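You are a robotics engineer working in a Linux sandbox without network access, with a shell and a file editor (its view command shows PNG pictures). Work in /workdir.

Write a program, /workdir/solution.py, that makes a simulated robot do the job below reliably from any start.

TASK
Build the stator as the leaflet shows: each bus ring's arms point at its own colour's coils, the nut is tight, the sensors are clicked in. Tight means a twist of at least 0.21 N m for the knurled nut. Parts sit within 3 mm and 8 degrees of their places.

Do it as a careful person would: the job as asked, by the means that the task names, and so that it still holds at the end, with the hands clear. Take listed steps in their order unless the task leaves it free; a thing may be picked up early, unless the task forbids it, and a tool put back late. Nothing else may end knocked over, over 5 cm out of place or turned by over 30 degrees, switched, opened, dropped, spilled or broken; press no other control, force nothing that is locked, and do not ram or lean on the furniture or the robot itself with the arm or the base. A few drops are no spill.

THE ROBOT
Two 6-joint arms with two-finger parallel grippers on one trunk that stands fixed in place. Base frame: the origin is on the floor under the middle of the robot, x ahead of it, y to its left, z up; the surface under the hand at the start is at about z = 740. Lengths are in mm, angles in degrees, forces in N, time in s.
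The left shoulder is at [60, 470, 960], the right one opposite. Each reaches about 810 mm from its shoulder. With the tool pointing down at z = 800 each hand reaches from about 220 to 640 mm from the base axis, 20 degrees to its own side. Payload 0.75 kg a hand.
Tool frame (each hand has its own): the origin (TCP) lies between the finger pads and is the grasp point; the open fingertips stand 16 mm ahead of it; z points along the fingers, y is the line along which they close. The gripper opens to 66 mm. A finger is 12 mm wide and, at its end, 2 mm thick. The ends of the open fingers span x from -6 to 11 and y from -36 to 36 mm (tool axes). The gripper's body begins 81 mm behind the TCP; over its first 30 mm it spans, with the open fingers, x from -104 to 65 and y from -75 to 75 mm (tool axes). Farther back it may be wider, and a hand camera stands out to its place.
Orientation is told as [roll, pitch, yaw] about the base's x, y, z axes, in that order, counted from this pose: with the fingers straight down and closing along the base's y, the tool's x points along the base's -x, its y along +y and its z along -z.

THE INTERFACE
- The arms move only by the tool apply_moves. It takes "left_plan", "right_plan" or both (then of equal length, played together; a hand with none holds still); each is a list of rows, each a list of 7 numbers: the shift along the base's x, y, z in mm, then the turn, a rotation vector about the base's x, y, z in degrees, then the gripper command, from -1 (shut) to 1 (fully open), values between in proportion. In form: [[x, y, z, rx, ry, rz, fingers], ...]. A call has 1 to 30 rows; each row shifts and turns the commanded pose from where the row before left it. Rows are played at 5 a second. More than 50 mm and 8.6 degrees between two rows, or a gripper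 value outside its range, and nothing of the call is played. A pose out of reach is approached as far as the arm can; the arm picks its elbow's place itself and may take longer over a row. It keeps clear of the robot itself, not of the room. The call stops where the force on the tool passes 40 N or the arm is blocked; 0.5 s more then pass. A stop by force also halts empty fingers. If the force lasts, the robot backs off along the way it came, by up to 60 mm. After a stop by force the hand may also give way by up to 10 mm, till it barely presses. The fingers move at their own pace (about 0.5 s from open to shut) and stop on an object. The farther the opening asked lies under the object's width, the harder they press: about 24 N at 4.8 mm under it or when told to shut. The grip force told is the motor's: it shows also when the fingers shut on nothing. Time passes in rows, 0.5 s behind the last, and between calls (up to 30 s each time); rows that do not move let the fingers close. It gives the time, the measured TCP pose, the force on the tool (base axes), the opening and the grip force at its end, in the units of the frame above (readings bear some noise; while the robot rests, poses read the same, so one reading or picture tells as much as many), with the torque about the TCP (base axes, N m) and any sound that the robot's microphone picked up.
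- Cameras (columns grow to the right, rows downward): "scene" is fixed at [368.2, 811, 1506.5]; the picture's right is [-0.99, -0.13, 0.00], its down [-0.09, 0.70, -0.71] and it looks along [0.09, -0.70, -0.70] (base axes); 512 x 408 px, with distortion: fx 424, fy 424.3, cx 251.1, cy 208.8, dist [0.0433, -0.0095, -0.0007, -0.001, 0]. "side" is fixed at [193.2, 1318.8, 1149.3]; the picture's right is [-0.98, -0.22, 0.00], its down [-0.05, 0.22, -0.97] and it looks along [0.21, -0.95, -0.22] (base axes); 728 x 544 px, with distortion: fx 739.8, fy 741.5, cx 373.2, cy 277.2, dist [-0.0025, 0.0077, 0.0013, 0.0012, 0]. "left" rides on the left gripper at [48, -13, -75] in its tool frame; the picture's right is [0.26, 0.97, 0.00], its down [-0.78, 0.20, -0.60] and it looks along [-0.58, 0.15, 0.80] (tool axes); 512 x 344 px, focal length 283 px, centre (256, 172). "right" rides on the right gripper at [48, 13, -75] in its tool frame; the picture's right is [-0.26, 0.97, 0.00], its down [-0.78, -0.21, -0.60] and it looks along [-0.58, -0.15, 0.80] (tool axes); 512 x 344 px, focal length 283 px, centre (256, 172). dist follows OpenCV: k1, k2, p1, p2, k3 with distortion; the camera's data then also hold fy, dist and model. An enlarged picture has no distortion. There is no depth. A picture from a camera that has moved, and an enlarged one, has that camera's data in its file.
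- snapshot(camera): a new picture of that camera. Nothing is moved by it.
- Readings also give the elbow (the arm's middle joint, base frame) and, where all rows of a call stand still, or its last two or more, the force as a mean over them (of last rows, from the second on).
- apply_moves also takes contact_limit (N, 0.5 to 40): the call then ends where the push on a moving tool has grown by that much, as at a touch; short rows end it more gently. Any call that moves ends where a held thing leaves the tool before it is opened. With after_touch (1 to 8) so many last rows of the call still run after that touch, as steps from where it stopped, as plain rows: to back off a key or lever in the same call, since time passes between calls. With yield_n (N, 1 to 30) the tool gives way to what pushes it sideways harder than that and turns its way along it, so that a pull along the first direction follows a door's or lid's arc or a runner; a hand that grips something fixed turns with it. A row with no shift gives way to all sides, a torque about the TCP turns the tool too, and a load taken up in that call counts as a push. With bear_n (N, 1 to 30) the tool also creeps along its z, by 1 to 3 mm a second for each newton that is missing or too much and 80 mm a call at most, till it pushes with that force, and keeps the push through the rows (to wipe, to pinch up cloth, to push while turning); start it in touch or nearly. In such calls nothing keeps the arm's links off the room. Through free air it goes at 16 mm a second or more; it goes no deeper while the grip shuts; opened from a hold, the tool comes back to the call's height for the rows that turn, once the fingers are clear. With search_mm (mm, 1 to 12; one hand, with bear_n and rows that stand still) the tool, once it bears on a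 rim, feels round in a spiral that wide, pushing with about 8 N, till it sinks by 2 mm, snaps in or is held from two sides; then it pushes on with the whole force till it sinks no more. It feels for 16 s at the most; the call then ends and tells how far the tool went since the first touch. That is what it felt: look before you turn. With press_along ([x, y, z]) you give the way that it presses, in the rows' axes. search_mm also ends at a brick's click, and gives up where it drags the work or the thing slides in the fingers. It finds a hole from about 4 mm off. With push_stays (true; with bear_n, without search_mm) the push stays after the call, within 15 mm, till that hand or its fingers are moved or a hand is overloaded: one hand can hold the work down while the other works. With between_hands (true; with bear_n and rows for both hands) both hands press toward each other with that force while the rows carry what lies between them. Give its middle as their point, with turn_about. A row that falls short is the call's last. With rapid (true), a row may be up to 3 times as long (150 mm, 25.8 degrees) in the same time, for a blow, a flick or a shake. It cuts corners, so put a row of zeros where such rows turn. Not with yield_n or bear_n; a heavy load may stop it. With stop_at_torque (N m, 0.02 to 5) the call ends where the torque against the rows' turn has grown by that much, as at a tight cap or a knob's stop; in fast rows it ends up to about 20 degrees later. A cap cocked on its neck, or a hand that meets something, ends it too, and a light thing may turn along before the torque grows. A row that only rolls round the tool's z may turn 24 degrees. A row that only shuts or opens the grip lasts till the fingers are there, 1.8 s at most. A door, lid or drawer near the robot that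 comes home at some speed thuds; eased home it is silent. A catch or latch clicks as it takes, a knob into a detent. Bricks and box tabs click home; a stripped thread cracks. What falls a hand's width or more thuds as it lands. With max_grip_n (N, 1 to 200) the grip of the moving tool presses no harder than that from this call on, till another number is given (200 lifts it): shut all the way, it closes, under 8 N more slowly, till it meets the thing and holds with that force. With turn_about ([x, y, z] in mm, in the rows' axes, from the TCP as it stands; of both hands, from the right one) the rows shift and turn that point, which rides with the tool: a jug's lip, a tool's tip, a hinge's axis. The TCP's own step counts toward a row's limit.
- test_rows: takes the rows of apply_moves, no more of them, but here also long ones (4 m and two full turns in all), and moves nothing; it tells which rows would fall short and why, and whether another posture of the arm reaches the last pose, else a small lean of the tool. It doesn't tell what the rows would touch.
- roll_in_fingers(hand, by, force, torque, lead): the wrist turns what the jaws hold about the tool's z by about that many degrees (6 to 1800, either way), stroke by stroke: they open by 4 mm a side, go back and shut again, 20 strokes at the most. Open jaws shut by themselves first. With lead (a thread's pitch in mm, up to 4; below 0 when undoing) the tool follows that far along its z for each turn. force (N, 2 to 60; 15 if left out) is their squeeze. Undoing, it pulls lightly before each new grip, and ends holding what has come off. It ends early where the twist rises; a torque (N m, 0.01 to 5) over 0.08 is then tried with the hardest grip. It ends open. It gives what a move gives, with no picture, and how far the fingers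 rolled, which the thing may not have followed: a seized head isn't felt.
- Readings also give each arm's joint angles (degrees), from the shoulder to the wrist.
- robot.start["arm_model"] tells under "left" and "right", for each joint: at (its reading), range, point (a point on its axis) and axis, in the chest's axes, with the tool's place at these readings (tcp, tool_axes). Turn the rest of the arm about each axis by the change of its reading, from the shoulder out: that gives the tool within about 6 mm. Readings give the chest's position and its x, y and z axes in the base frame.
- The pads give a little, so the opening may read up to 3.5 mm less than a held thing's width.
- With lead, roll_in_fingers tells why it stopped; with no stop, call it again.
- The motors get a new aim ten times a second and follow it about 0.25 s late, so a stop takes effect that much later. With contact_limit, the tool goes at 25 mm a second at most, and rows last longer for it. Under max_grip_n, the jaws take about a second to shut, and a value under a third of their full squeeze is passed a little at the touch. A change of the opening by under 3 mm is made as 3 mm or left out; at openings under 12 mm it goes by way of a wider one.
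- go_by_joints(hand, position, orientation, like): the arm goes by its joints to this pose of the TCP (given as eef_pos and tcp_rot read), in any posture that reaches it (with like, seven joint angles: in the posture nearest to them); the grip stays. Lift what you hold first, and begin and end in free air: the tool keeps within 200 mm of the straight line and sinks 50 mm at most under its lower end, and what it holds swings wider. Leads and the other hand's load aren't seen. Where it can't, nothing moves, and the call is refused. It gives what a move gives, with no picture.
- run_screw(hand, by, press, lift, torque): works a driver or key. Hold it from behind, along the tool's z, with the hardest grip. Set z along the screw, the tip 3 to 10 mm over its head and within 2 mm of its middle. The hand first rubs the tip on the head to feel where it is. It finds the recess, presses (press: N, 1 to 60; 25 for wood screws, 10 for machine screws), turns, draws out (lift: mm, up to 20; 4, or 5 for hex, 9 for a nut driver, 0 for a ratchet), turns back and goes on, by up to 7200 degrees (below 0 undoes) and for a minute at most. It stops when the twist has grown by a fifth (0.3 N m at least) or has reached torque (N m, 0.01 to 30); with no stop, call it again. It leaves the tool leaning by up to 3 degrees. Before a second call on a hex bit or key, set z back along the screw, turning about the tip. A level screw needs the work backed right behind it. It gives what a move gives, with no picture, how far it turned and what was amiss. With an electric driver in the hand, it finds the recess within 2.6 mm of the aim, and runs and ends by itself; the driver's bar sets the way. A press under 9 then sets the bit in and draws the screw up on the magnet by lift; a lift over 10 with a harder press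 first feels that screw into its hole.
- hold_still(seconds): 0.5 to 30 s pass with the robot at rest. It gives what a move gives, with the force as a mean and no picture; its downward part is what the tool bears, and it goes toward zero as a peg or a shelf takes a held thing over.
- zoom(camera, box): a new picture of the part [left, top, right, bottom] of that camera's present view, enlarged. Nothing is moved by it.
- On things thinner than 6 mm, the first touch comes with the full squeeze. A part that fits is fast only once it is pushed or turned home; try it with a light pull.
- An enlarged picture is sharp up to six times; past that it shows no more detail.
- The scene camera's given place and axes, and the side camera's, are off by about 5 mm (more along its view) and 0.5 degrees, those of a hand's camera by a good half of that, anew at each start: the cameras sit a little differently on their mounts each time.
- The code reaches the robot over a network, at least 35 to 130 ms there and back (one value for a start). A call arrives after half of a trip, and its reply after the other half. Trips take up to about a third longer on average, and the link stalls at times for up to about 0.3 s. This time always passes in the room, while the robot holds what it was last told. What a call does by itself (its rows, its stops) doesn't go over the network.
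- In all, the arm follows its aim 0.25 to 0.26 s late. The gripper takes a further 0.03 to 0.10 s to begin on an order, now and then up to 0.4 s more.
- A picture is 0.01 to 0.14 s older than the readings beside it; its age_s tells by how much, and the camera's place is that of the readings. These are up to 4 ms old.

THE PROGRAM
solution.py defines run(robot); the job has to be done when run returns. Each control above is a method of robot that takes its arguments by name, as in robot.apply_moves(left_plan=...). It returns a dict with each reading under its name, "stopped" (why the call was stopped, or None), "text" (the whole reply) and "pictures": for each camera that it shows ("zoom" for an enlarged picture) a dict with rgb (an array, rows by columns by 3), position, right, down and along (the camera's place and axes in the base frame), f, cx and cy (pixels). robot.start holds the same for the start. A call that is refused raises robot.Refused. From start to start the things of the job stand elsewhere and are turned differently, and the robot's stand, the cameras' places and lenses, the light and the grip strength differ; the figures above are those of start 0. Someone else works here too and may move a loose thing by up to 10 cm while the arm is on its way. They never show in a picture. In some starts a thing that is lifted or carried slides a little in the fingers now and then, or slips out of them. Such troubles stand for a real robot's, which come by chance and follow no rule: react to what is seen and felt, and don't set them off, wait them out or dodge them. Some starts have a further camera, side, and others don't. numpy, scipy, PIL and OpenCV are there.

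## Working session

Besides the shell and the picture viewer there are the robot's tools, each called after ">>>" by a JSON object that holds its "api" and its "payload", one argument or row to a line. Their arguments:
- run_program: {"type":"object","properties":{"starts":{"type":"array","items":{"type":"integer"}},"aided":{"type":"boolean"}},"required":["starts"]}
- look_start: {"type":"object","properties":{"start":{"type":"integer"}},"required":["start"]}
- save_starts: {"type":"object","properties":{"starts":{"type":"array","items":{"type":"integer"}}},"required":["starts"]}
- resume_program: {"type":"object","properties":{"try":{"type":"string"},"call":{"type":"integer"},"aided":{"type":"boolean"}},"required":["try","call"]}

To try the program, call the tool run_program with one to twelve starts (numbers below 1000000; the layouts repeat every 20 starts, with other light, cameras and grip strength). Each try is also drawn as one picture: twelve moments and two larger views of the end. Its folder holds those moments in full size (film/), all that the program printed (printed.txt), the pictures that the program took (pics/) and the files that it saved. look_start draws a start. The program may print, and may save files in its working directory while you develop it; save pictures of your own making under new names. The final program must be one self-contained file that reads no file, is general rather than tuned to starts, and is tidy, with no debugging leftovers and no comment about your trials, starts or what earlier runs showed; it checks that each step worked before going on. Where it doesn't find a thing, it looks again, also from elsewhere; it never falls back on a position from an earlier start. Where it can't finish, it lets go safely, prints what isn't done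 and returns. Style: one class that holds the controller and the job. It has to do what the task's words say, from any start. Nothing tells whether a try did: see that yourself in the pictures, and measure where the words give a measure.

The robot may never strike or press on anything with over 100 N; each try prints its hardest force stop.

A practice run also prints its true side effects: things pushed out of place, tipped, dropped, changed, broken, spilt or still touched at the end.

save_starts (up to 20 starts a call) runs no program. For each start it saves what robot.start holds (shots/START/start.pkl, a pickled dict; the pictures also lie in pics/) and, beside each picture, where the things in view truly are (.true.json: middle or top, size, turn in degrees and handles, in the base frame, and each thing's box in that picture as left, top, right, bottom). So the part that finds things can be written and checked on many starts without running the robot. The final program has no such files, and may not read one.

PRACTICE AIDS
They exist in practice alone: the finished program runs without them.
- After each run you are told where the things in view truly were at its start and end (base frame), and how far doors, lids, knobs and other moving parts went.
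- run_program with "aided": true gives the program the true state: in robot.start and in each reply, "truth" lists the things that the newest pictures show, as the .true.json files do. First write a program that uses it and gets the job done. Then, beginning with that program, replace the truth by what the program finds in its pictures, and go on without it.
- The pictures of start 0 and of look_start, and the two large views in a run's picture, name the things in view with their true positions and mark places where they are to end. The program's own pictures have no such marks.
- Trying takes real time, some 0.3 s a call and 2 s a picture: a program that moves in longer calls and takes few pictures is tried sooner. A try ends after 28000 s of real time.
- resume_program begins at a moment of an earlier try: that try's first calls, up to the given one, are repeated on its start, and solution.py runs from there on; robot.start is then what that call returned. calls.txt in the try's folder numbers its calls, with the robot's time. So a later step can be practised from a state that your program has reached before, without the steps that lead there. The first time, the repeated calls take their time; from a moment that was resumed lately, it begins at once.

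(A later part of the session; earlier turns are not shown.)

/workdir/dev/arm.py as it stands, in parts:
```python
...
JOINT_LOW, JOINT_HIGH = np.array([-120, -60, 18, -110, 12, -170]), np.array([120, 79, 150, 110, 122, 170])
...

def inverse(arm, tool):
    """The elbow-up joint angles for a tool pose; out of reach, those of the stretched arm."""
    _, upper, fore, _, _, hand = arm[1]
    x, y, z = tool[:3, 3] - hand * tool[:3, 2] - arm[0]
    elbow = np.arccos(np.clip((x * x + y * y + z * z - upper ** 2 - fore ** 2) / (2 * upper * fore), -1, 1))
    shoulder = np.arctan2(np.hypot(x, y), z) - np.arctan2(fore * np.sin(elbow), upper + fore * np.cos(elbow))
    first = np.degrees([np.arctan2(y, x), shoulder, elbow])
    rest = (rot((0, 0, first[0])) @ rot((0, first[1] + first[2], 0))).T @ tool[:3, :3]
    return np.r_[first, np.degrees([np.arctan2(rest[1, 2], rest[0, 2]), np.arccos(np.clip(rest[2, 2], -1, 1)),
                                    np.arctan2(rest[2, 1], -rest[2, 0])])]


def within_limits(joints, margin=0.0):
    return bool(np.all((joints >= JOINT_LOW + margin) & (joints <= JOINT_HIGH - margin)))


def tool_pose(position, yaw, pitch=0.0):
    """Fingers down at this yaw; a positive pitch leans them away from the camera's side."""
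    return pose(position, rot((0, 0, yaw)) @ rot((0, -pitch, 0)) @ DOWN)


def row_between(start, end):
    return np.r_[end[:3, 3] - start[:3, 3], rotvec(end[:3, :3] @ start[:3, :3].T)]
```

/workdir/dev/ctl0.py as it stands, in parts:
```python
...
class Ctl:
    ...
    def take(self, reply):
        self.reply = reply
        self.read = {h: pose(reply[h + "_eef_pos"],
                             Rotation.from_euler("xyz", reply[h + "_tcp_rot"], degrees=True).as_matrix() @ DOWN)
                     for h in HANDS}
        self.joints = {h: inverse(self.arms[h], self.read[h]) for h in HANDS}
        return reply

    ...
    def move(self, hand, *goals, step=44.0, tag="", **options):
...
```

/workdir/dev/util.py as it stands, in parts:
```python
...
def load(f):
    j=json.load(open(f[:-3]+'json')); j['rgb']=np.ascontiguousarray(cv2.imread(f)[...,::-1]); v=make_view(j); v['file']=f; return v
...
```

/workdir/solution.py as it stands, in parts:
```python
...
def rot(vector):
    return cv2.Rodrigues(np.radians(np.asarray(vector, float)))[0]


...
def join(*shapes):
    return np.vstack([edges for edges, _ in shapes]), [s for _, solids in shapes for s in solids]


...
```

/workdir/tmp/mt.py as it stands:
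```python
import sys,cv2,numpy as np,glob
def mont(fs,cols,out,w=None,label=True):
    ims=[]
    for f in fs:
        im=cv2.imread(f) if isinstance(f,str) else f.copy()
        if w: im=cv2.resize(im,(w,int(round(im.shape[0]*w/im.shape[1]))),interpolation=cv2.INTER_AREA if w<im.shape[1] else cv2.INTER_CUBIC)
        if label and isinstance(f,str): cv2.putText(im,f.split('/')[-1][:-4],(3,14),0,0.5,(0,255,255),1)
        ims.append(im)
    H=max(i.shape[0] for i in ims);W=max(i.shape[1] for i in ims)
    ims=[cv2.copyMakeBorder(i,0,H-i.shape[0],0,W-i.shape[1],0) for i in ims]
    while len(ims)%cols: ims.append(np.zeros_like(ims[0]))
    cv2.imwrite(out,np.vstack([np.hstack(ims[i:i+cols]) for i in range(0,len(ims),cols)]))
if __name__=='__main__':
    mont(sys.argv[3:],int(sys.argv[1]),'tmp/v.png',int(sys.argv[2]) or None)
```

```bash
cd /workdir && export OMP_NUM_THREADS=1 OPENBLAS_NUM_THREADS=1; python3 - <<'EOF'
import sys; sys.path.insert(0,'tmp')
from mt import *
mont(['runs/010_start7/pics/'+n+'.png' for n in ('009_left','012_left','024_right','027_right','029_right','022_right')],3,'tmp/v.png')
EOF
ls runs/004_start15 runs/008_start15/pics | head -30; cat runs/007_start12/printed.txt | head -40; tail -32 runs/007_start12/solution.py
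```

```text
runs/004_start15:
pics

runs/008_start15/pics:
000_left.json
000_left.png
000_right.json
000_right.png
000_scene.json
000_scene.png
000_side.json
000_side.png
003_left.json
003_left.png
008_left.json
008_left.png
010_left.json
010_left.png
014_left.json
014_left.png
017_left.json
017_left.png
019_left.json
019_left.png
022_left.json
022_left.png
026_left.json
026_left.png
028_left.json
028_left.png
 3.9 [ 411.1 -380.5  905. ] [0.2, -0.5, -0.1] e [ 1.1 -0.5  5. ] [ 0.2 -0.5 -0.1] q [14.2, 7.4, 0.0, 111.5, 0.1, 60.6, 14.3] F [1.0, 0.8, 4.0] 66.0 
view 5.5 [ 390.5 -379.3  795.1] [0.3, -0.6, 0.1] e [0.5 0.7 5.1] [ 0.3 -0.6  0.1] q [15.3, 18.1, 0.0, 122.5, 0.2, 38.8, 14.9] F [2.4, 0.9, 3.3] 66.0 
view 8.2 [ 399.5 -363.4  792.1] [-0.3, -0.8, -70.3] e [-3.7 -2.2  2.1] [-0.9  0.  -0.3] q [17.9, 20.6, 0.0, 118.8, -1.2, 40.8, 89.0] F [-5.3, -3.3, 2.2] 66.0 
view 12.8 [ 401.  -398.3  788.5] [1.4, -0.2, 69.8] e [-2.2  0.5 -1.5] [ 0.7  1.2 -0.2] q [11.4, 20.6, 0.0, 119.9, 1.4, 40.6, -59.6] F [3.8, 1.8, -3.2] 66.0 
view 15.3 [ 459.8 -225.3  813.4] [1.0, -0.1, 69.9] e [-3.4 -1.5 -1.6] [ 0.4  0.9 -0.1] q [31.1, 34.2, 0.0, 88.4, 1.0, 58.0, -39.5] F [-8.7, -5.3, 0.6] 66.0 
view 18.0 [ 450.  -206.6  813.1] [-0.2, 0.1, 0.0] e [-0.  -1.6 -1.9] [-0.2  0.1  0. ] q [34.1, 34.3, 0.0, 88.2, -0.1, 57.7, 34.1] F [1.9, 2.4, 1.2] 66.0 
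view 20.7 [ 460.9 -190.2  813.6] [-0.3, -1.1, -69.7] e [-2.3 -4.  -1.4] [-1.1 -0.1  0.3] q [35.3, 37.6, 0.0, 82.0, -1.0, 61.0, 105.5] F [-8.5, -6.9, 1.0] 66.0 
view 22.4 [ 539.2 -177.5  796.9] [-0.4, -1.2, -70.1] e [-4.  -1.3 -3.1] [-1.3 -0.  -0.1] q [31.7, 54.1, 0.0, 53.5, -1.0, 73.0, 102.1] F [-12.8, -8.2, 1.0] 66.0 
view 25.2 [ 524.  -197.1  783.3] [-0.9, 1.2, -0.2] e [ -6.   -2.1 -16.7] [-0.9  1.2 -0.2] q [30.5, 50.5, 0.0, 63.4, -0.1, 67.6, 30.8] F [15.6, 9.0, -5.0] 66.0 
view 27.9 [ 538.3 -215.1  793.1] [1.6, 0.5, 69.9] e [-4.9 -1.3 -6.9] [ 0.1  1.7 -0.1] q [27.8, 50.4, 0.0, 61.7, 0.9, 69.4, -42.5] F [-9.3, -4.4, 1.2] 66.0 
view 29.5 [ 576.3 -157.3  804.2] [1.2, -9.6, 70.1] e [-1.9 -3.5 -5.8] [0.  1.2 0.3] q [28.8, 58.9, 0.0, 43.2, 7.5, 71.6, -43.4] F [-16.2, -10.0, 2.0] 66.0 
view 32.3 [ 562.5 -138.8  801.7] [-0.2, -9.7, 0.2] e [-2.5 -3.8 -8.3] [-0.2  0.3  0.2] q [35.3, 56.9, 0.0, 47.6, -6.1, 67.8, 36.9] F [-11.7, -7.6, 0.2] 66.0 
view 34.9 [ 527.1 -311.5  817.1] [-0.2, 0.9, -0.3] e [ -2.9  -1.5 -12.9] [-0.2  0.9 -0.3] q [18.7, 38.2, 0.0, 80.1, 0.1, 62.7, 19.0] F [12.7, 4.5, -5.0] 66.0 
view 37.6 [ 539.5 -293.8  827.6] [-0.5, -0.9, -69.9] e [-3.7 -2.6 -2.4] [-1.   0.2  0.1] q [20.5, 40.2, 0.0, 74.1, -1.0, 66.2, 90.8] F [-5.5, -2.7, 2.1] 66.0 
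view 40.9 [ 626.3 -246.9  825.4] [0.3, -19.4, 20.3] e [-4.9 -0.1 -4.6] [0.1 0.7 0.4] q [21.5, 47.5, 0.0, 63.0, -0.1, 50.1, 1.2] F [-14.1, -4.2, 1.3] 66.0 
 43.8 [ 449.8 -376.6  893.2] [0.0, 0.2, 0.3] e [-0.2  3.4 -6.8] [-0.   0.2  0.3] q [13.4, 15.3, 0.0, 102.7, 0.1, 62.3, 13.0] F [11.3, 1.9, -3.2] 66.0 
g1 44.8 [ 449.2 -376.6  893. ] [0.0, 0.3, 0.3] e [-0.8  3.4 -7. ] [-0.   0.3  0.3] q [13.4, 15.3, 0.0, 102.7, 0.1, 62.3, 13.0] F [9.8, 2.4, -2.0] 66.0 
g0.6 46.2 [ 448.7 -376.8  892.6] [0.3, 0.5, 0.0] e [-1.3  3.2 -7.4] [ 0.3  0.5 -0. ] q [13.3, 15.3, 0.0, 102.8, 0.5, 62.3, 13.0] F [9.9, 2.4, -2.9] 53.0 
g0.3 47.4 [ 448.4 -376.9  893. ] [0.3, 0.4, 0.1] e [-1.6  3.1 -7. ] [0.3 0.4 0.1] q [13.3, 15.2, 0.0, 102.9, 0.5, 62.3, 12.9] F [9.8, 3.3, -2.1] 43.0 
g0 49.0 [ 448.3 -377.   893.1] [0.3, 0.4, 0.1] e [-1.7  3.  -6.9] [0.3 0.4 0.1] q [13.3, 15.1, 0.0, 102.9, 0.5, 62.3, 12.9] F [7.7, 1.5, -2.4] 33.1 
g-0.3 50.4 [ 448.1 -377.2  893.1] [0.3, 0.5, 0.1] e [-1.9  2.8 -6.9] [0.3 0.5 0.1] q [13.3, 15.1, 0.0, 103.0, 0.5, 62.4, 12.9] F [8.3, 1.8, -2.5] 23.0 
g-0.6 51.7 [ 448.  -377.3  893.2] [0.3, 0.5, 0.1] e [-2.   2.7 -6.8] [0.3 0.5 0.1] q [13.2, 15.1, 0.0, 103.0, 0.5, 62.4, 12.9] F [8.2, 2.3, -1.8] 13.0 
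g-0.8 52.9 [ 447.9 -377.4  893.2] [0.3, 0.5, 0.1] e [-2.1  2.6 -6.8] [0.3 0.5 0.1] q [13.2, 15.0, 0.0, 103.0, 0.5, 62.4, 12.9] F [7.2, 2.7, -2.0] 6.0 
g-1 54.3 [ 447.8 -377.5  893.3] [0.3, 0.5, 0.1] e [-2.2  2.5 -6.7] [0.3 0.5 0.1] q [13.2, 15.0, 0.0, 103.1, 0.5, 62.4, 12.9] F [7.8, 2.5, -2.6] 0.0 
        return s.rows(h,[list(d/n)+list(w/n)+[s.grip[h]]]*n,tag,**kw)
    def to(s,h,p,R,**kw):
        return s.by(h,np.array(p)-s.cmd[h][0],rv(R@s.cmd[h][1].T),**kw)
    def save(s): pickle.dump(s.log,open('log.pkl','wb'))
def proj(c,P):
    v=np.array(P,float)-c['position']; z=v@c['along']
    return np.array([c['cx']+c['f']*(v@c['right'])/z,c['cy']+c['f']*(v@c['down'])/z]),z
def zoom_at(robot,cam,P,size):
    c=robot.start['pictures'][cam]; (u,v),z=proj(c,P); H,W=c['rgb'].shape[:2]
    w=max(size*c['f']/z,W/6)/2; h=w*H/W
    u=np.clip(u,w,W-w); v=np.clip(v,h,H-h)
    return robot.zoom(camera=cam,box=[float(u-w),float(v-h),float(u+w),float(v+h)])
def run(robot):
    D=Dev(robot); h='right'
    for P,s in (([585,-135,745],60),([550,-195,745],60),([550,-310,745],150),([710,-215,745],70),([410,-380,745],60),([470,-205,752],70),([570,190,745],120)):
        zoom_at(robot,'scene',P,s); zoom_at(robot,'side',P,s)
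    def look(P,yaw,z=800,pitch=0,back=20):
        R=rpy([0,pitch,yaw]); d=rm([0,0,yaw])@[1,0,0]
        p=np.array([P[0],P[1],z])-back*d
        D.to(h,p,R,tag='view'); robot.snapshot(camera=h)
        robot.zoom(camera=h,box=[150,20,370,168])
    D.to(h,[410,-380,900],rpy([0,0,0]))
    for yaw in (0,-70,70): look([410,-380],yaw,790)
    for yaw in (70,0,-70): look([470,-205],yaw,815)
    for yaw in (-70,0,70): look([550,-195],yaw,800)
    for yaw in (70,0): look([585,-135],yaw,810,-10)
    for yaw in (0,-70): look([550,-310],yaw,830)
    look([650,-240],20,830,-20)
    D.to(h,[450,-380,900],rpy([0,0,0]))
    for g in (1,.6,.3,0,-.3,-.6,-.8,-1):
        D.by(h,[0,0,0],g=g,n=2,tag='g%s'%g); robot.snapshot(camera=h)
    D.save()[ WARN:0@0.028] global loadsave.cpp:275 findDecoder imread_('runs/010_start7/pics/024_right.png'): can't open/read file: check file path/integrity
Traceback (most recent call last):
  File "<stdin>", line 3, in <module>
  File "/workdir/tmp/mt.py", line 9, in mont
    H=max(i.shape[0] for i in ims);W=max(i.shape[1] for i in ims)
  File "/workdir/tmp/mt.py", line 9, in <genexpr>
    H=max(i.shape[0] for i in ims);W=max(i.shape[1] for i in ims)
          ^^^^^^^
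AttributeError: 'NoneType' object has no attribute 'shape'
```

View /workdir/tmp/v.png

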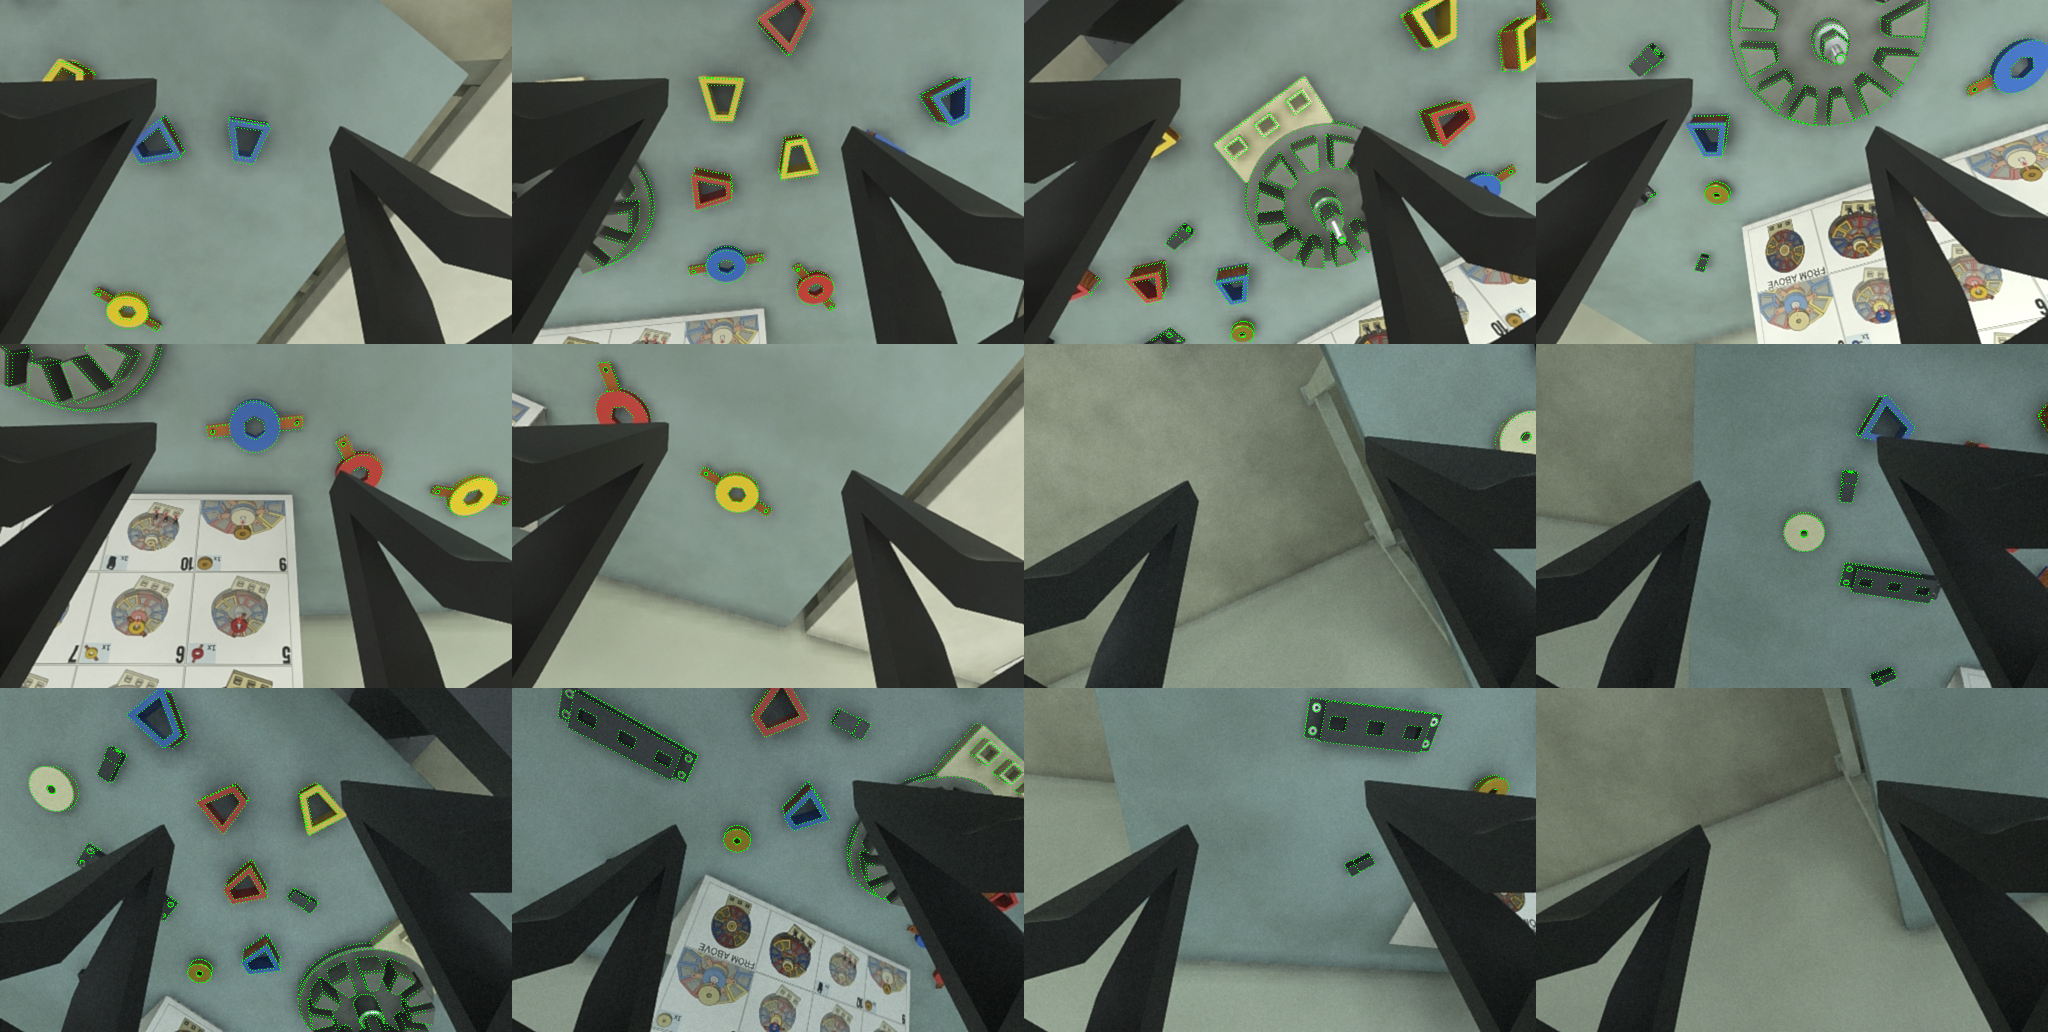

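```bash
cd /workdir && export OMP_NUM_THREADS=1 OPENBLAS_NUM_THREADS=1; python3 - <<'EOF'
import sys; sys.path.insert(0,'dev')
from util import *
D=pickle.load(open('runs/010_start7/log.pkl','rb')); S=[m for m in D['log'] if m['kind']=='shot']
ims=[np.clip(m['pic']['rgb'][...,::-1]*1.6,0,255).astype(np.uint8) for m in S[7:11]]
mont(ims,2,'tmp/v.png',w=768)
EOF
for d in runs/00[2-9]*; do grep -l -i "drag\|slide" $d/solution.py; done; ls runs/006_start1; tail -45 runs/006_start1/solution.py; tail -40 runs/006_start1/printed.txt
```

```text
runs/005_start1/solution.py
runs/006_start1/solution.py
runs/008_start1/solution.py
runs/008_start10/solution.py
runs/008_start15/solution.py
runs/009_start1/solution.py
calls.txt
film
film.png
log.pkl
pics
printed.txt
solution.py
        d={k:v for k,v in r.items() if k not in('pictures',)}
        d['tag']=tag; d['cmd']={h:[c[0].copy(),c[1].copy()] for h,c in s.cmd.items()}
        s.log.append(d)
    def rows(s,h,rows,tag='',**kw):
        for x in rows:
            s.cmd[h][0]=s.cmd[h][0]+np.array(x[:3]); s.cmd[h][1]=rm(x[3:6])@s.cmd[h][1]
        r=s.robot.apply_moves(**{h+'_plan':[[float(v) for v in x] for x in rows]},**kw)
        s.rec(tag,r); s.show(h,tag); return r
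    def show(s,h,tag):
        r=s.last;p,R=s.pose(h)
        print(tag,r['clock'],p,r[h+'_tcp_rot'],'e',(p-s.cmd[h][0]).round(1),rv(R@s.cmd[h][1].T).round(1),'q',r[h+'_joint angles'],'F',r[h+'_ft_force'],r[h+'_opening'],r['stopped'] or '')
    def by(s,h,d,w=(0,0,0),n=None,tag='',g=None,step=25,**kw):
        if g is not None: s.grip[h]=g
        d=np.array(d,float);w=np.array(w,float)
        n=n or int(max(1,np.ceil(np.linalg.norm(d)/step),np.ceil(np.linalg.norm(w)/8)))
        return s.rows(h,[list(d/n)+list(w/n)+[s.grip[h]]]*n,tag,**kw)
    def to(s,h,p,R,**kw):
        return s.by(h,np.array(p)-s.cmd[h][0],rv(R@s.cmd[h][1].T),**kw)
    def save(s): pickle.dump(s.log,open('log.pkl','wb'))
def proj(c,P):
    v=np.array(P,float)-c['position']; z=v@c['along']
    return np.array([c['cx']+c['f']*(v@c['right'])/z,c['cy']+c['f']*(v@c['down'])/z]),z
def zoom_at(robot,cam,P,size):
    c=robot.start['pictures'][cam]; (u,v),z=proj(c,P); H,W=c['rgb'].shape[:2]
    w=max(size*c['f']/z,W/6)/2; h=w*H/W
    u=np.clip(u,w,W-w); v=np.clip(v,h,H-h)
    return robot.zoom(camera=cam,box=[float(u-w),float(v-h),float(u+w),float(v+h)])
def run(robot):
    D=Dev(robot); h='left'
    for cam in('side','scene'):
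        zoom_at(robot,cam,[430,140,780],260)
        zoom_at(robot,cam,[483,-19,752],100)
        zoom_at(robot,cam,[566,302,744],100)
    for p,r in [([400,140,930],[0,0,0]),([400,140,880],[0,10,0]),([340,140,860],[0,0,0]),([330,140,810],[0,0,0]),([330,140,880],[0,0,0]),([448,200,880],[0,0,-45]),([448,200,880],[0,0,-90]),([500,160,880],[0,0,-135]),([500,160,880],[0,0,-180]),([500,160,880],[0,0,-90]),([440,90,880],[0,0,0]),([440,90,880],[0,0,60]),([440,90,880],[0,0,120]),([440,90,880],[0,0,60])]:
        D.to(h,p,rpy(r),tag='view'); robot.snapshot(camera='left')
    D.to(h,[448,140,880],rpy([0,0,80]),tag='go')
    D.by(h,[0,0,-100],tag='down',step=10)
    robot.snapshot(camera='left')
    D.by(h,[0,0,0],g=-1,n=4,tag='shut')
    robot.snapshot(camera='left')
    for i in range(8):
        D.by(h,[-9,2,0],tag='drag')
    D.by(h,[0,0,0],g=1,n=4,tag='open')
    D.by(h,[0,0,100],tag='up')
    D.save()
view 2.2 [398.6 140.7 933.8] [-0.1, 0.1, -0.1] e [-1.4  0.7  3.8] [-0.1  0.1 -0.1] q [44.1, 25.1, 0.0, 78.9, 0.2, 76.0, 43.9] F [-4.3, 5.0, 1.0] 66.0 
view 3.3 [397.3 142.6 883.2] [0.0, 9.7, 0.2] e [-2.7  2.6  3.2] [ 0.  -0.3  0.2] q [41.4, 32.7, 0.0, 76.8, 6.6, 78.0, 39.8] F [-9.2, 7.1, -0.7] 66.0 
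view 4.6 [337.6 139.7 854.9] [0.2, 0.7, -0.1] e [-2.4 -0.3 -5.1] [ 0.2  0.7 -0.1] q [49.8, 24.1, 0.0, 97.1, 0.5, 59.5, 49.3] F [6.5, -7.8, -2.8] 66.0 
view 5.9 [331.3 140.4 814.1] [-0.7, -0.3, 0.1] e [1.3 0.4 4.1] [-0.7 -0.3  0.1] q [50.5, 27.0, 0.0, 101.4, 0.3, 50.9, 50.3] F [1.8, -1.4, 3.8] 66.0 
view 7.1 [326.4 145.  871.1] [0.7, 0.9, 0.1] e [-3.6  5.  -8.9] [0.7 0.9 0.1] q [50.6, 21.0, 0.0, 98.5, 0.3, 61.6, 50.5] F [0.8, -0.3, -6.3] 66.0 
view 9.0 [445.5 201.7 879.9] [-1.1, 0.3, -44.7] e [-2.5  1.7 -0.1] [-0.6  1.   0.3] q [34.4, 28.4, 0.0, 84.4, 1.1, 67.8, -10.8] F [-8.6, 6.3, 0.0] 66.0 
view 10.9 [445.5 202.1 880.4] [-1.6, 0.0, -89.7] e [-2.5  2.1  0.4] [-0.   1.6  0.3] q [34.4, 28.8, 0.0, 83.6, 1.0, 69.0, -55.7] F [-9.2, 6.2, -0.5] 66.0 
view 12.8 [498.4 161.4 879.3] [-2.1, -0.9, -134.7] e [-1.6  1.4 -0.7] [0.8 2.1 0.3] q [35.0, 43.4, 0.0, 57.7, 0.5, 81.1, -99.9] F [-12.4, 8.6, -1.2] 66.0 
view 14.6 [500.2 161.  879.6] [-1.4, -1.4, -179.6] e [ 0.2  1.  -0.4] [1.4 1.4 0.4] q [35.2, 43.5, 0.0, 57.5, -0.4, 80.9, -144.4] F [-4.5, 3.8, 0.6] 66.0 
view 17.7 [498.  159.9 875. ] [-2.1, 0.3, -90.2] e [-2.  -0.1 -5. ] [ 0.3  2.1 -0.2] q [34.9, 43.6, 0.0, 58.3, 1.0, 80.1, -55.5] F [9.0, -6.2, 0.7] 66.0 
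view 20.8 [438.8  92.3 866.8] [0.6, 1.0, -0.2] e [ -1.2   2.3 -13.2] [ 0.6  1.  -0.2] q [44.8, 42.9, 0.0, 61.2, 0.3, 77.1, 44.5] F [12.3, -11.4, -1.3] 66.0 
view 23.1 [437.9  92.8 870.1] [1.2, -0.9, 59.8] e [-2.1  2.8 -9.9] [ 1.4  0.6 -0.2] q [45.1, 42.7, 0.0, 60.9, -0.6, 77.8, 105.0] F [-2.0, 2.1, -3.0] 66.0 
view 25.4 [438.3  92.1 878. ] [-0.6, -1.9, 119.9] e [-1.7  2.1 -2. ] [ 1.9  0.4 -0.1] q [45.4, 42.7, 0.0, 59.4, -1.1, 79.6, 165.4] F [-4.3, 4.9, 0.7] 66.0 
view 27.6 [439.5  91.3 872.7] [0.6, -1.4, 60.3] e [-0.5  1.3 -7.3] [ 1.5 -0.2  0.3] q [45.4, 42.7, 0.0, 60.4, -1.2, 77.9, 105.9] F [5.0, -5.9, -0.4] 66.0 
go 28.9 [445.1 140.9 868.1] [1.0, -1.8, 79.8] e [ -2.9   0.9 -11.9] [ 1.9  0.7 -0.2] q [40.9, 37.1, 0.0, 71.4, -1.0, 73.2, 121.0] F [12.3, -9.5, -1.6] 66.0 
down 31.5 [446.8 139.  783.7] [-0.5, -0.8, 79.9] e [-1.2 -1.   3.7] [ 0.7 -0.6 -0.1] q [40.9, 43.8, 0.0, 76.7, -1.0, 59.5, 121.3] F [1.0, -1.3, 3.2] 66.0 
shut 33.2 [447.8 138.9 783.4] [-0.6, -0.8, 79.8] e [-0.2 -1.1  3.4] [ 0.7 -0.7 -0.2] q [40.9, 43.8, 0.0, 76.6, -1.2, 59.4, 121.2] F [-6.8, 5.3, 3.8] 31.4 
drag 34.1 [447.6 139.1 783.3] [-1.4, -0.4, 79.6] e [ 8.6 -2.9  3.3] [ 0.1 -1.4 -0.4] q [40.9, 43.2, 0.0, 77.8, -1.2, 57.9, 121.1] F [17.4, -13.3, 0.6] 31.4 
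drag 34.9 [445.7 140.4 783.2] [-2.5, 0.2, 79.8] e [15.7 -3.6  3.2] [-0.6 -2.4 -0.2] q [40.9, 42.1, 0.0, 80.0, -1.3, 55.6, 121.3] F [28.8, -21.4, 0.4] 31.7 
drag 35.6 [441.3 145.1 783.2] [-2.9, 0.3, 80.5] e [20.3 -0.9  3.2] [-0.8 -2.8  0.5] q [40.9, 40.8, 0.0, 82.6, -1.5, 53.9, 122.3] F [27.7, -19.9, 0.3] 31.7 
drag 36.5 [434.6 150.7 783.4] [-2.9, 0.2, 81.7] e [22.6  2.7  3.4] [-0.7 -2.8  1.7] q [41.0, 39.5, 0.0, 85.2, -1.7, 52.7, 123.7] F [29.9, -17.5, -0.8] 31.7 
drag 37.3 [428.8 155.2 783.6] [-3.0, 0.2, 82.5] e [25.8  5.2  3.6] [-0.7 -2.9  2.5] q [41.1, 38.3, 0.0, 87.6, -1.9, 51.6, 124.6] F [29.0, -18.0, -4.4] 31.7 
drag 38.1 [422.6 159.9 783.7] [-3.1, 0.2, 83.0] e [28.6  7.9  3.7] [-0.7 -3.   3. ] q [41.2, 37.0, 0.0, 90.0, -2.0, 50.3, 125.4] F [27.3, -18.5, -2.7] 31.7 
drag 38.9 [415.9 164.3 783.7] [-3.1, 0.1, 83.4] e [30.9 10.3  3.7] [-0.5 -3.1  3.4] q [41.4, 35.8, 0.0, 92.3, -2.2, 49.2, 126.1] F [29.6, -15.7, -0.6] 31.7 
drag 39.7 [408.5 168.7 783.7] [-3.1, 0.0, 83.9] e [32.5 12.7  3.7] [-0.4 -3.1  3.9] q [41.6, 34.6, 0.0, 94.6, -2.3, 48.2, 126.9] F [32.4, -15.6, -5.2] 31.7 
open 41.3 [398.9 169.2 781.7] [-2.2, -0.7, 82.2] e [22.9 13.2  1.7] [ 0.4 -2.3  2.2] q [42.3, 34.4, 0.0, 95.6, -2.3, 48.6, 126.0] F [18.9, -6.8, -6.7] 63.4 
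up 42.7 [371.6 158.2 870.5] [0.9, -1.9, 79.7] e [-4.4  2.2 -9.5] [ 2.   0.6 -0.3] q [45.5, 24.8, 0.0, 92.4, -1.1, 64.5, 125.6] F [-0.4, -0.4, -5.1] 65.8 grep: runs/004_start15/solution.py: No such file or directory
```

View /workdir/tmp/v.png

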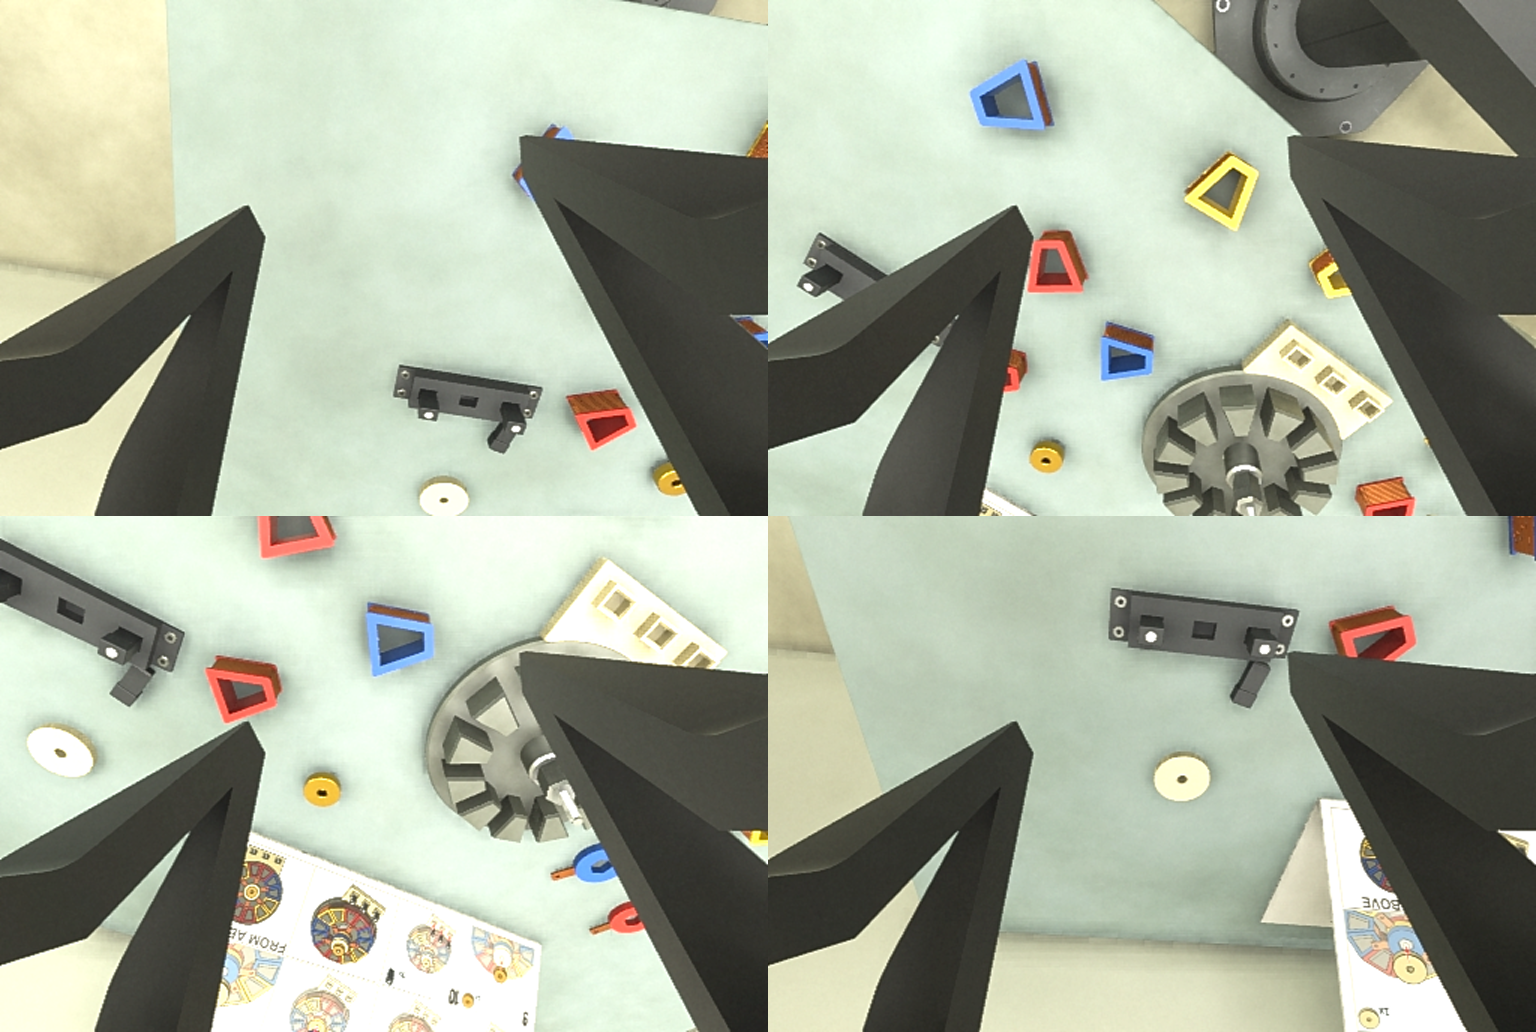

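```bash
cd /workdir && python3 - <<'EOF'
import re
p='dev/arm.py'; s=open(p).read()
a=s.index('def inverse('); b=s.index('def tool_pose(')
s=s[:a]+'''def inverse(arm, tool):
    """The elbow-up joint angles for tool poses; out of reach, those of the stretched arm."""
    _, upper, fore, _, _, hand = arm[1]
    x, y, z = np.moveaxis(tool[..., :3, 3] - hand * tool[..., :3, 2] - arm[0], -1, 0)
    elbow = np.arccos(np.clip((x * x + y * y + z * z - upper ** 2 - fore ** 2) / (2 * upper * fore), -1, 1))
    shoulder = np.arctan2(np.hypot(x, y), z) - np.arctan2(fore * np.sin(elbow), upper + fore * np.cos(elbow))
    base, lean = np.arctan2(y, x), shoulder + elbow
    ahead, left, up = np.moveaxis(tool[..., :3, :3], (-2, -1), (0, 1))
    out, side = np.cos(base) * ahead + np.sin(base) * left, np.cos(base) * left - np.sin(base) * ahead
    across, along = np.cos(lean) * out - np.sin(lean) * up, np.sin(lean) * out + np.cos(lean) * up
    wrist = [np.arctan2(side[2], across[2]), np.arccos(np.clip(along[2], -1, 1)), np.arctan2(along[1], -along[0])]
    return np.degrees(np.stack([base, shoulder, elbow, *wrist], -1))


def limit_margins(joints):
    return np.minimum(joints - JOINT_LOW, JOINT_HIGH - joints)


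'''+s[b:]
open(p,'w').write(s)
EOF
cat > build.py <<'EOF'
import sys,re
final='--final' in sys.argv
files=[a for a in sys.argv[1:] if not a.startswith('--')] or 'vis models arm see plan cls_see cls_move cls_plan cls_job'.split()+(['main'] if final else ['devmain'])
out=''
for f in files:
    lines=[l for l in open('dev/'+f+'.py').read().split('\n') if not l.rstrip().endswith('# dev') and not (final and l.rstrip().endswith('# log'))]
    text='\n'.join(lines).strip('\n')
    out+=('' if not out else '\n\n' if text.startswith('    ') else '\n\n\n')+text
open('tmp/built.py' if '--tmp' in sys.argv else 'solution.py','w').write(out+'\n')
EOF
cat tmp/leaf.py | head -20; python3 - <<'EOF'
import pickle
s=pickle.load(open('/workdir/shots/0/start.pkl','rb'))
print(s['arm_model']['left']); print(s.keys())
EOF
cat runs/010_start0/calls.txt | head -8
```

```text
import json,glob,cv2,numpy as np
d='runs/003_start0/pics/'
fs=sorted(glob.glob(d+'*zoom.png'))
print(fs)
# stitch into a virtual cam
base=json.load(open(fs[0][:-3]+'json'))
S=6
big=np.zeros((344*S,512*S,3),np.uint8)
for f in fs[:9]:
    j=json.load(open(f[:-3]+'json')); im=cv2.imread(f)
    k=282.7*S/j['f']
    M=np.array([[k,0,256*S-k*j['cx']],[0,k,172*S-k*j['cy']]])
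    w=cv2.warpAffine(im,M,(512*S,344*S),flags=cv2.INTER_CUBIC)
    m=cv2.warpAffine(np.ones(im.shape[:2],np.uint8),M,(512*S,344*S),flags=cv2.INTER_NEAREST)
    m=cv2.erode(m,np.ones((5,5),np.uint8))
    big[m>0]=w[m>0]
big=big[105*S:300*S,130*S:360*S][::-1,::-1]
cv2.imwrite('tmp/leaf.png',cv2.resize(big,None,fx=1.4,fy=1.4,interpolation=cv2.INTER_CUBIC))
ims=[cv2.imread(f) for f in fs[9:]]
cv2.imwrite('tmp/parts.png',np.vstack([np.hstack(ims[:2]),np.hstack(ims[2:])]))
{'at': [61.89, 25.3, 0.0, 56.65, 0.13, 99.15, 61.62], 'range': [[-175.0, 175.0], [-104.0, 70.0], [0.0, 0.0], [2.0, 178.0], [-175.0, 175.0], [-105.0, 126.0], [-175.0, 175.0]], 'point': [[60.0, 470.0, -48.0], [60.0, 470.0, 0.0], [60.0, 470.0, 0.0], [145.8, 309.4, 245.8], [239.1, 134.8, 273.8], [285.7, 47.4, 287.8], [284.5, 49.1, 183.1]], 'axis': [[0.0, 0.0, -1.0], [0.8821, 0.4711, 0.0], [0.0, 0.0, 0.0], [0.8821, 0.4711, 0.0], [-0.4665, 0.8734, -0.1401], [0.8822, 0.4708, -0.0023], [0.011, -0.0158, 0.9998]], 'slides': [False, False, False, False, False, False, False], 'tcp': [283.6, 50.6, 88.1], 'tool_axes': [[-0.9999, 0.0042, 0.0103], [0.0043, 0.9999, 0.0157], [-0.0103, 0.0157, -0.9998]]}
dict_keys(['stopped', 'text', 'clock', 'left_eef_pos', 'left_tcp_rot', 'left_ft_force', 'left_torque', 'left_opening', 'left_finger_force', 'left_joint angles', 'left_elbow', 'right_eef_pos', 'right_tcp_rot', 'right_ft_force', 'right_torque', 'right_opening', 'right_finger_force', 'right_joint angles', 'right_elbow', 'chest position', 'chest axes', 'pictures', 'arm_model'])
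1 2.2 s go_by_joints
2 3.6 s go_by_joints
3 5.0 s apply_moves
4 5.0 s snapshot
5 6.8 s apply_moves
6 6.9 s snapshot
7 8.6 s apply_moves
8 8.7 s snapshot
```

```bash
cd /workdir && grep -l test_rows runs/*/solution.py dev/*.py; python3 - <<'EOF'
import pickle,numpy as np
for k in (0,1,2,7,12,15):
    s=pickle.load(open(f'/workdir/shots/{k}/start.pkl','rb'))
    for h in('left','right'): print(k,h,s['arm_model'][h]['at'],s['arm_model'][h]['range'],np.round(s['arm_model'][h]['axis'],1)[[0,1,3]].tolist())
EOF
grep -n -i -A12 "test_rows" runs/009_start1/solution.py runs/005_start1/solution.py runs/003_start0/solution.py runs/002_start0/solution.py| head -60
```

```text
0 left [61.89, 25.3, 0.0, 56.65, 0.13, 99.15, 61.62] [[-175.0, 175.0], [-104.0, 70.0], [0.0, 0.0], [2.0, 178.0], [-175.0, 175.0], [-105.0, 126.0], [-175.0, 175.0]] [[0.0, 0.0, -1.0], [0.9, 0.5, 0.0], [0.9, 0.5, 0.0]]
0 right [25.35, 8.31, 0.0, 88.99, 0.01, 83.65, 25.1] [[-175.0, 175.0], [-104.0, 70.0], [0.0, 0.0], [2.0, 178.0], [-175.0, 175.0], [-105.0, 126.0], [-175.0, 175.0]] [[0.0, 0.0, 1.0], [-0.4, 0.9, 0.0], [-0.4, 0.9, 0.0]]
1 left [51.83, 15.96, 0.0, 78.46, 0.16, 86.47, 51.46] [[-175.0, 175.0], [-104.0, 70.0], [0.0, 0.0], [2.0, 178.0], [-175.0, 175.0], [-105.0, 126.0], [-175.0, 175.0]] [[0.0, 0.0, -1.0], [0.8, 0.6, 0.0], [0.8, 0.6, 0.0]]
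1 right [50.21, 6.44, 0.0, 81.26, 0.0, 93.15, 49.94] [[-175.0, 175.0], [-104.0, 70.0], [0.0, 0.0], [2.0, 178.0], [-175.0, 175.0], [-105.0, 126.0], [-175.0, 175.0]] [[0.0, 0.0, 1.0], [-0.8, 0.6, 0.0], [-0.8, 0.6, 0.0]]
2 left [52.85, 20.66, 0.0, 72.49, 0.04, 87.76, 52.7] [[-175.0, 175.0], [-104.0, 70.0], [0.0, 0.0], [2.0, 178.0], [-175.0, 175.0], [-105.0, 126.0], [-175.0, 175.0]] [[0.0, 0.0, -1.0], [0.8, 0.6, 0.0], [0.8, 0.6, 0.0]]
2 right [49.99, 5.25, 0.0, 82.68, 0.12, 92.85, 49.7] [[-175.0, 175.0], [-104.0, 70.0], [0.0, 0.0], [2.0, 178.0], [-175.0, 175.0], [-105.0, 126.0], [-175.0, 175.0]] [[0.0, 0.0, 1.0], [-0.8, 0.6, 0.0], [-0.8, 0.6, 0.0]]
7 left [61.19, 20.51, 0.0, 64.91, 0.07, 95.53, 60.98] [[-175.0, 175.0], [-104.0, 70.0], [0.0, 0.0], [2.0, 178.0], [-175.0, 175.0], [-105.0, 126.0], [-175.0, 175.0]] [[0.0, 0.0, -1.0], [0.9, 0.5, 0.0], [0.9, 0.5, 0.0]]
7 right [50.6, 8.48, 0.0, 79.53, -0.08, 92.87, 50.34] [[-175.0, 175.0], [-104.0, 70.0], [0.0, 0.0], [2.0, 178.0], [-175.0, 175.0], [-105.0, 126.0], [-175.0, 175.0]] [[0.0, 0.0, 1.0], [-0.8, 0.6, 0.0], [-0.8, 0.6, 0.0]]
12 left [55.39, 32.64, 0.0, 52.65, 0.03, 95.78, 55.01] [[-175.0, 175.0], [-104.0, 70.0], [0.0, 0.0], [2.0, 178.0], [-175.0, 175.0], [-105.0, 126.0], [-175.0, 175.0]] [[0.0, 0.0, -1.0], [0.8, 0.6, 0.0], [0.8, 0.6, 0.0]]
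12 right [28.5, 2.94, 0.0, 96.53, 0.03, 81.4, 28.32] [[-175.0, 175.0], [-104.0, 70.0], [0.0, 0.0], [2.0, 178.0], [-175.0, 175.0], [-105.0, 126.0], [-175.0, 175.0]] [[0.0, 0.0, 1.0], [-0.5, 0.9, 0.0], [-0.5, 0.9, 0.0]]
15 left [51.61, 14.74, 0.0, 78.25, -0.02, 87.96, 51.36] [[-175.0, 175.0], [-104.0, 70.0], [0.0, 0.0], [2.0, 178.0], [-175.0, 175.0], [-105.0, 126.0], [-175.0, 175.0]] [[0.0, 0.0, -1.0], [0.8, 0.6, 0.0], [0.8, 0.6, 0.0]]
15 right [41.59, 11.29, 0.0, 86.41, 0.04, 83.24, 41.35] [[-175.0, 175.0], [-104.0, 70.0], [0.0, 0.0], [2.0, 178.0], [-175.0, 175.0], [-105.0, 126.0], [-175.0, 175.0]] [[0.0, 0.0, 1.0], [-0.7, 0.7, 0.0], [-0.7, 0.7, 0.0]]
```

```bash
cd /workdir && cat dev/exp2.py; cat runs/009_start1/printed.txt | cut -c1-220 | head -30; cat dev/exp1.py | tail -25; python3 - <<'EOF'
import pickle,numpy as np,glob
for f in glob.glob('/workdir/runs/00[89]*/log.pkl'):
    D=pickle.load(open(f,'rb'))
    q=np.array([m['q'] for m in D['log'] if 'q' in m])
    print(f,q.min(0).round(),q.max(0).round(), D['arms']['left'] if 'arms' in D else '')
EOF
```

```text
from ctl0 import *  # dev

def run(robot):
    np.set_printoptions(precision=2, suppress=True, linewidth=200)
    C = Ctl(robot); h = "left"; arm = C.arms[h]
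    r = C.take(robot.go_by_joints(hand=h, position=[430, 200, 900], orientation=[0, 0, -20]))
    print(r["text"][:600])
    C.command[h] = tool_pose((430, 200, 900), -20)
    L = []
    def rows(tag, rr, **kw):
        for x in rr:
            C.command[h] = pose(C.command[h][:3, 3] + x[:3], rot(x[3:]) @ C.command[h][:3, :3])
        C.take(robot.apply_moves(left_plan=[[*map(float, x), 1.0] for x in rr], **kw))
        L.append((tag, C.reply["clock"], C.command[h], C.read[h], C.reply["left_joint angles"], C.reply["left_ft_force"], C.reply["stopped"]))
    Z = np.zeros(6)
    for i in range(8): rows("zero", [Z])
    for ax in (1, 0, 2):
        for s in (1, -1):
            for i in range(14): rows("step%d%+d" % (ax, s), [np.eye(6)[ax] * s * (1.5 if ax == 2 else .7)])
    for n in (1, 2, 5, 12):
        for i in range(7):
            rows("up%d" % n, [np.array([-10, 20, 40, 0, 0, 5.]) / 2] * 2)
            rows("dn%d" % n, [-np.array([-10, 20, 40, 0, 0, 5.]) / n] * n)
    for i in range(7):
        rows("upz", [np.array([-10, 20, 40, 0, 0, 5.]) / 2] * 2)
        rows("dnz", [-np.array([-10, 20, 40, 0, 0, 5.]) / 2] * 2 + [Z] * 4)
    for i in range(6):
        C.take(robot.hold_still(seconds=2)); L.append(("hold", C.reply["clock"], C.command[h], C.read[h], C.reply["left_joint angles"], C.reply["left_ft_force"], None))
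    pickle.dump(dict(L=L, arm=arm), open("log.pkl", "wb"))
clock: 1.3
left_eef_pos: [429.6, 200.8, 897.9]
left_tcp_rot: [0.2, 0.4, -19.7]
left_ft_force: [1.3, 0.2, 3.5]
left_torque: [0.07, 0.2, 0.02]
left_opening: 66.0
left_finger_force: 0.1
left_joint angles: [36.1, 24.8, 0.0, 86.7, -0.1, 69.0, 16.4]
left_elbow: [205.0, 363.9, 1208.1]
right_eef_pos: [309.4, -170.5, 1063.9]
right_tcp_rot: [-0.6, 0.5, 0.2]
right_ft_force: [1.5, 0.9, -0.3]
right_torque: [0.0, 0.01, 0.03]
right_opening: 66.0
right_finger_force: 0.1
right_joint angles: [50.2, 6.4, 0.0, 81.3, 0.0, 93.1, 49.9]
right_elbow: [118.9, -399.0, 1251.0]
chest position: [0.1, 0.0, 960.1]
chest axes
            pitch = 0 if rng.random() < .6 else rng.uniform(-30, 35)
            p = P + [*rng.uniform(-30, 30, 2), 0]
            p[2] = rng.uniform(800, 950)
            if np.hypot(*(p - stator)[:2]) < 170: p[2] = max(p[2], 880)
            if pitch: p[2] = max(p[2], 880)
            if p[0] > 570: continue
            az = np.degrees(np.arctan2(*(p - arm[0])[1::-1]))
            T = tool_pose(p, az + rng.uniform(-150, 150), pitch)
            if not within_limits(inverse(arm, T)): continue
            up = lambda F: pose((*F[:2, 3], max(F[2, 3], 890)), F[:3, :3])
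            if not within_limits(inverse(arm, up(T))): continue
            C.move(h, up(C.read[h]), up(T), T, tag="go")
            C.shot(h, "a")
            if n % 3 == 0:
                C.move(h, T, tag="settle"); C.move(h, T, tag="settle2")
                for k in range(2):
                    T2 = pose(T[:3, 3] + rng.normal(0, 3, 3), rot(rng.normal(0, 1, 3)) @ T[:3, :3])
                    C.move(h, T2, tag="small")
                    C.shot(h, "b")
                C.move(h, pose(T2[:3, 3] + [0, 0, 30], T2[:3, :3]), tag="up")
                C.move(h, T2, tag="down", step=10)
                C.shot(h, "c")
            n += 1
        C.move(h, up(C.read[h]), park[h])
    pickle.dump(dict(log=C.log, truth=truth, arms=C.arms), open("log.pkl", "wb"))
/workdir/runs/008_start10/log.pkl [ -70.  -10.   16.  -19.   43. -138.] [ 66.  72. 128.  32.  96. 148.] (array([ 59.9, 470. , 960. ]), (0, np.float64(305.80479067535873), np.float64(300.07280783169944), 0, 0, np.float64(199.72728907187422)))Traceback (most recent call last):
  File "<stdin>", line 4, in <module>
KeyError: 'log'
```

```bash
cd /workdir && cat > dev/exp4.py <<'EOF'
from ctl0 import *  # dev

def run(robot):
    np.set_printoptions(precision=1, suppress=True, linewidth=200)
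    C = Ctl(robot); h = "right"; arm = C.arms[h]
    C.take(robot.go_by_joints(hand=h, position=[430, -560, 900], orientation=[0, 0, 0]))
    C.command[h] = tool_pose((430, -560, 900), 0)
    for r, z, pitch in ((540,790,0),(560,790,0),(575,790,0),(585,790,0),(595,790,0),(600,790,0),(560,790,0),(575,762,0),(590,762,0),(560,800,20),(690,762,40),(710,762,45),(725,762,50),(500,900,0)):
        p = arm[0] + rot((0, 0, -25)) @ [r, 0, 0]
        T = tool_pose((p[0], p[1], z), -25, pitch)
        row = row_between(C.command[h], T)
        t = robot.test_rows(right_plan=[[*map(float, row), 1.0]])
        print(r, z, pitch, inverse(arm, T), t["text"][:200].replace("\n", " "))
        import io, contextlib
        with contextlib.redirect_stdout(io.StringIO()):
            C.move(h, T)
        print("   ", C.reply["right_joint angles"], row_between(T, C.read[h]), C.reply["stopped"], C.reply["right_ft_force"])
EOF
python3 build.py vis models arm ctl0 exp4
```

```text
(no output)
```

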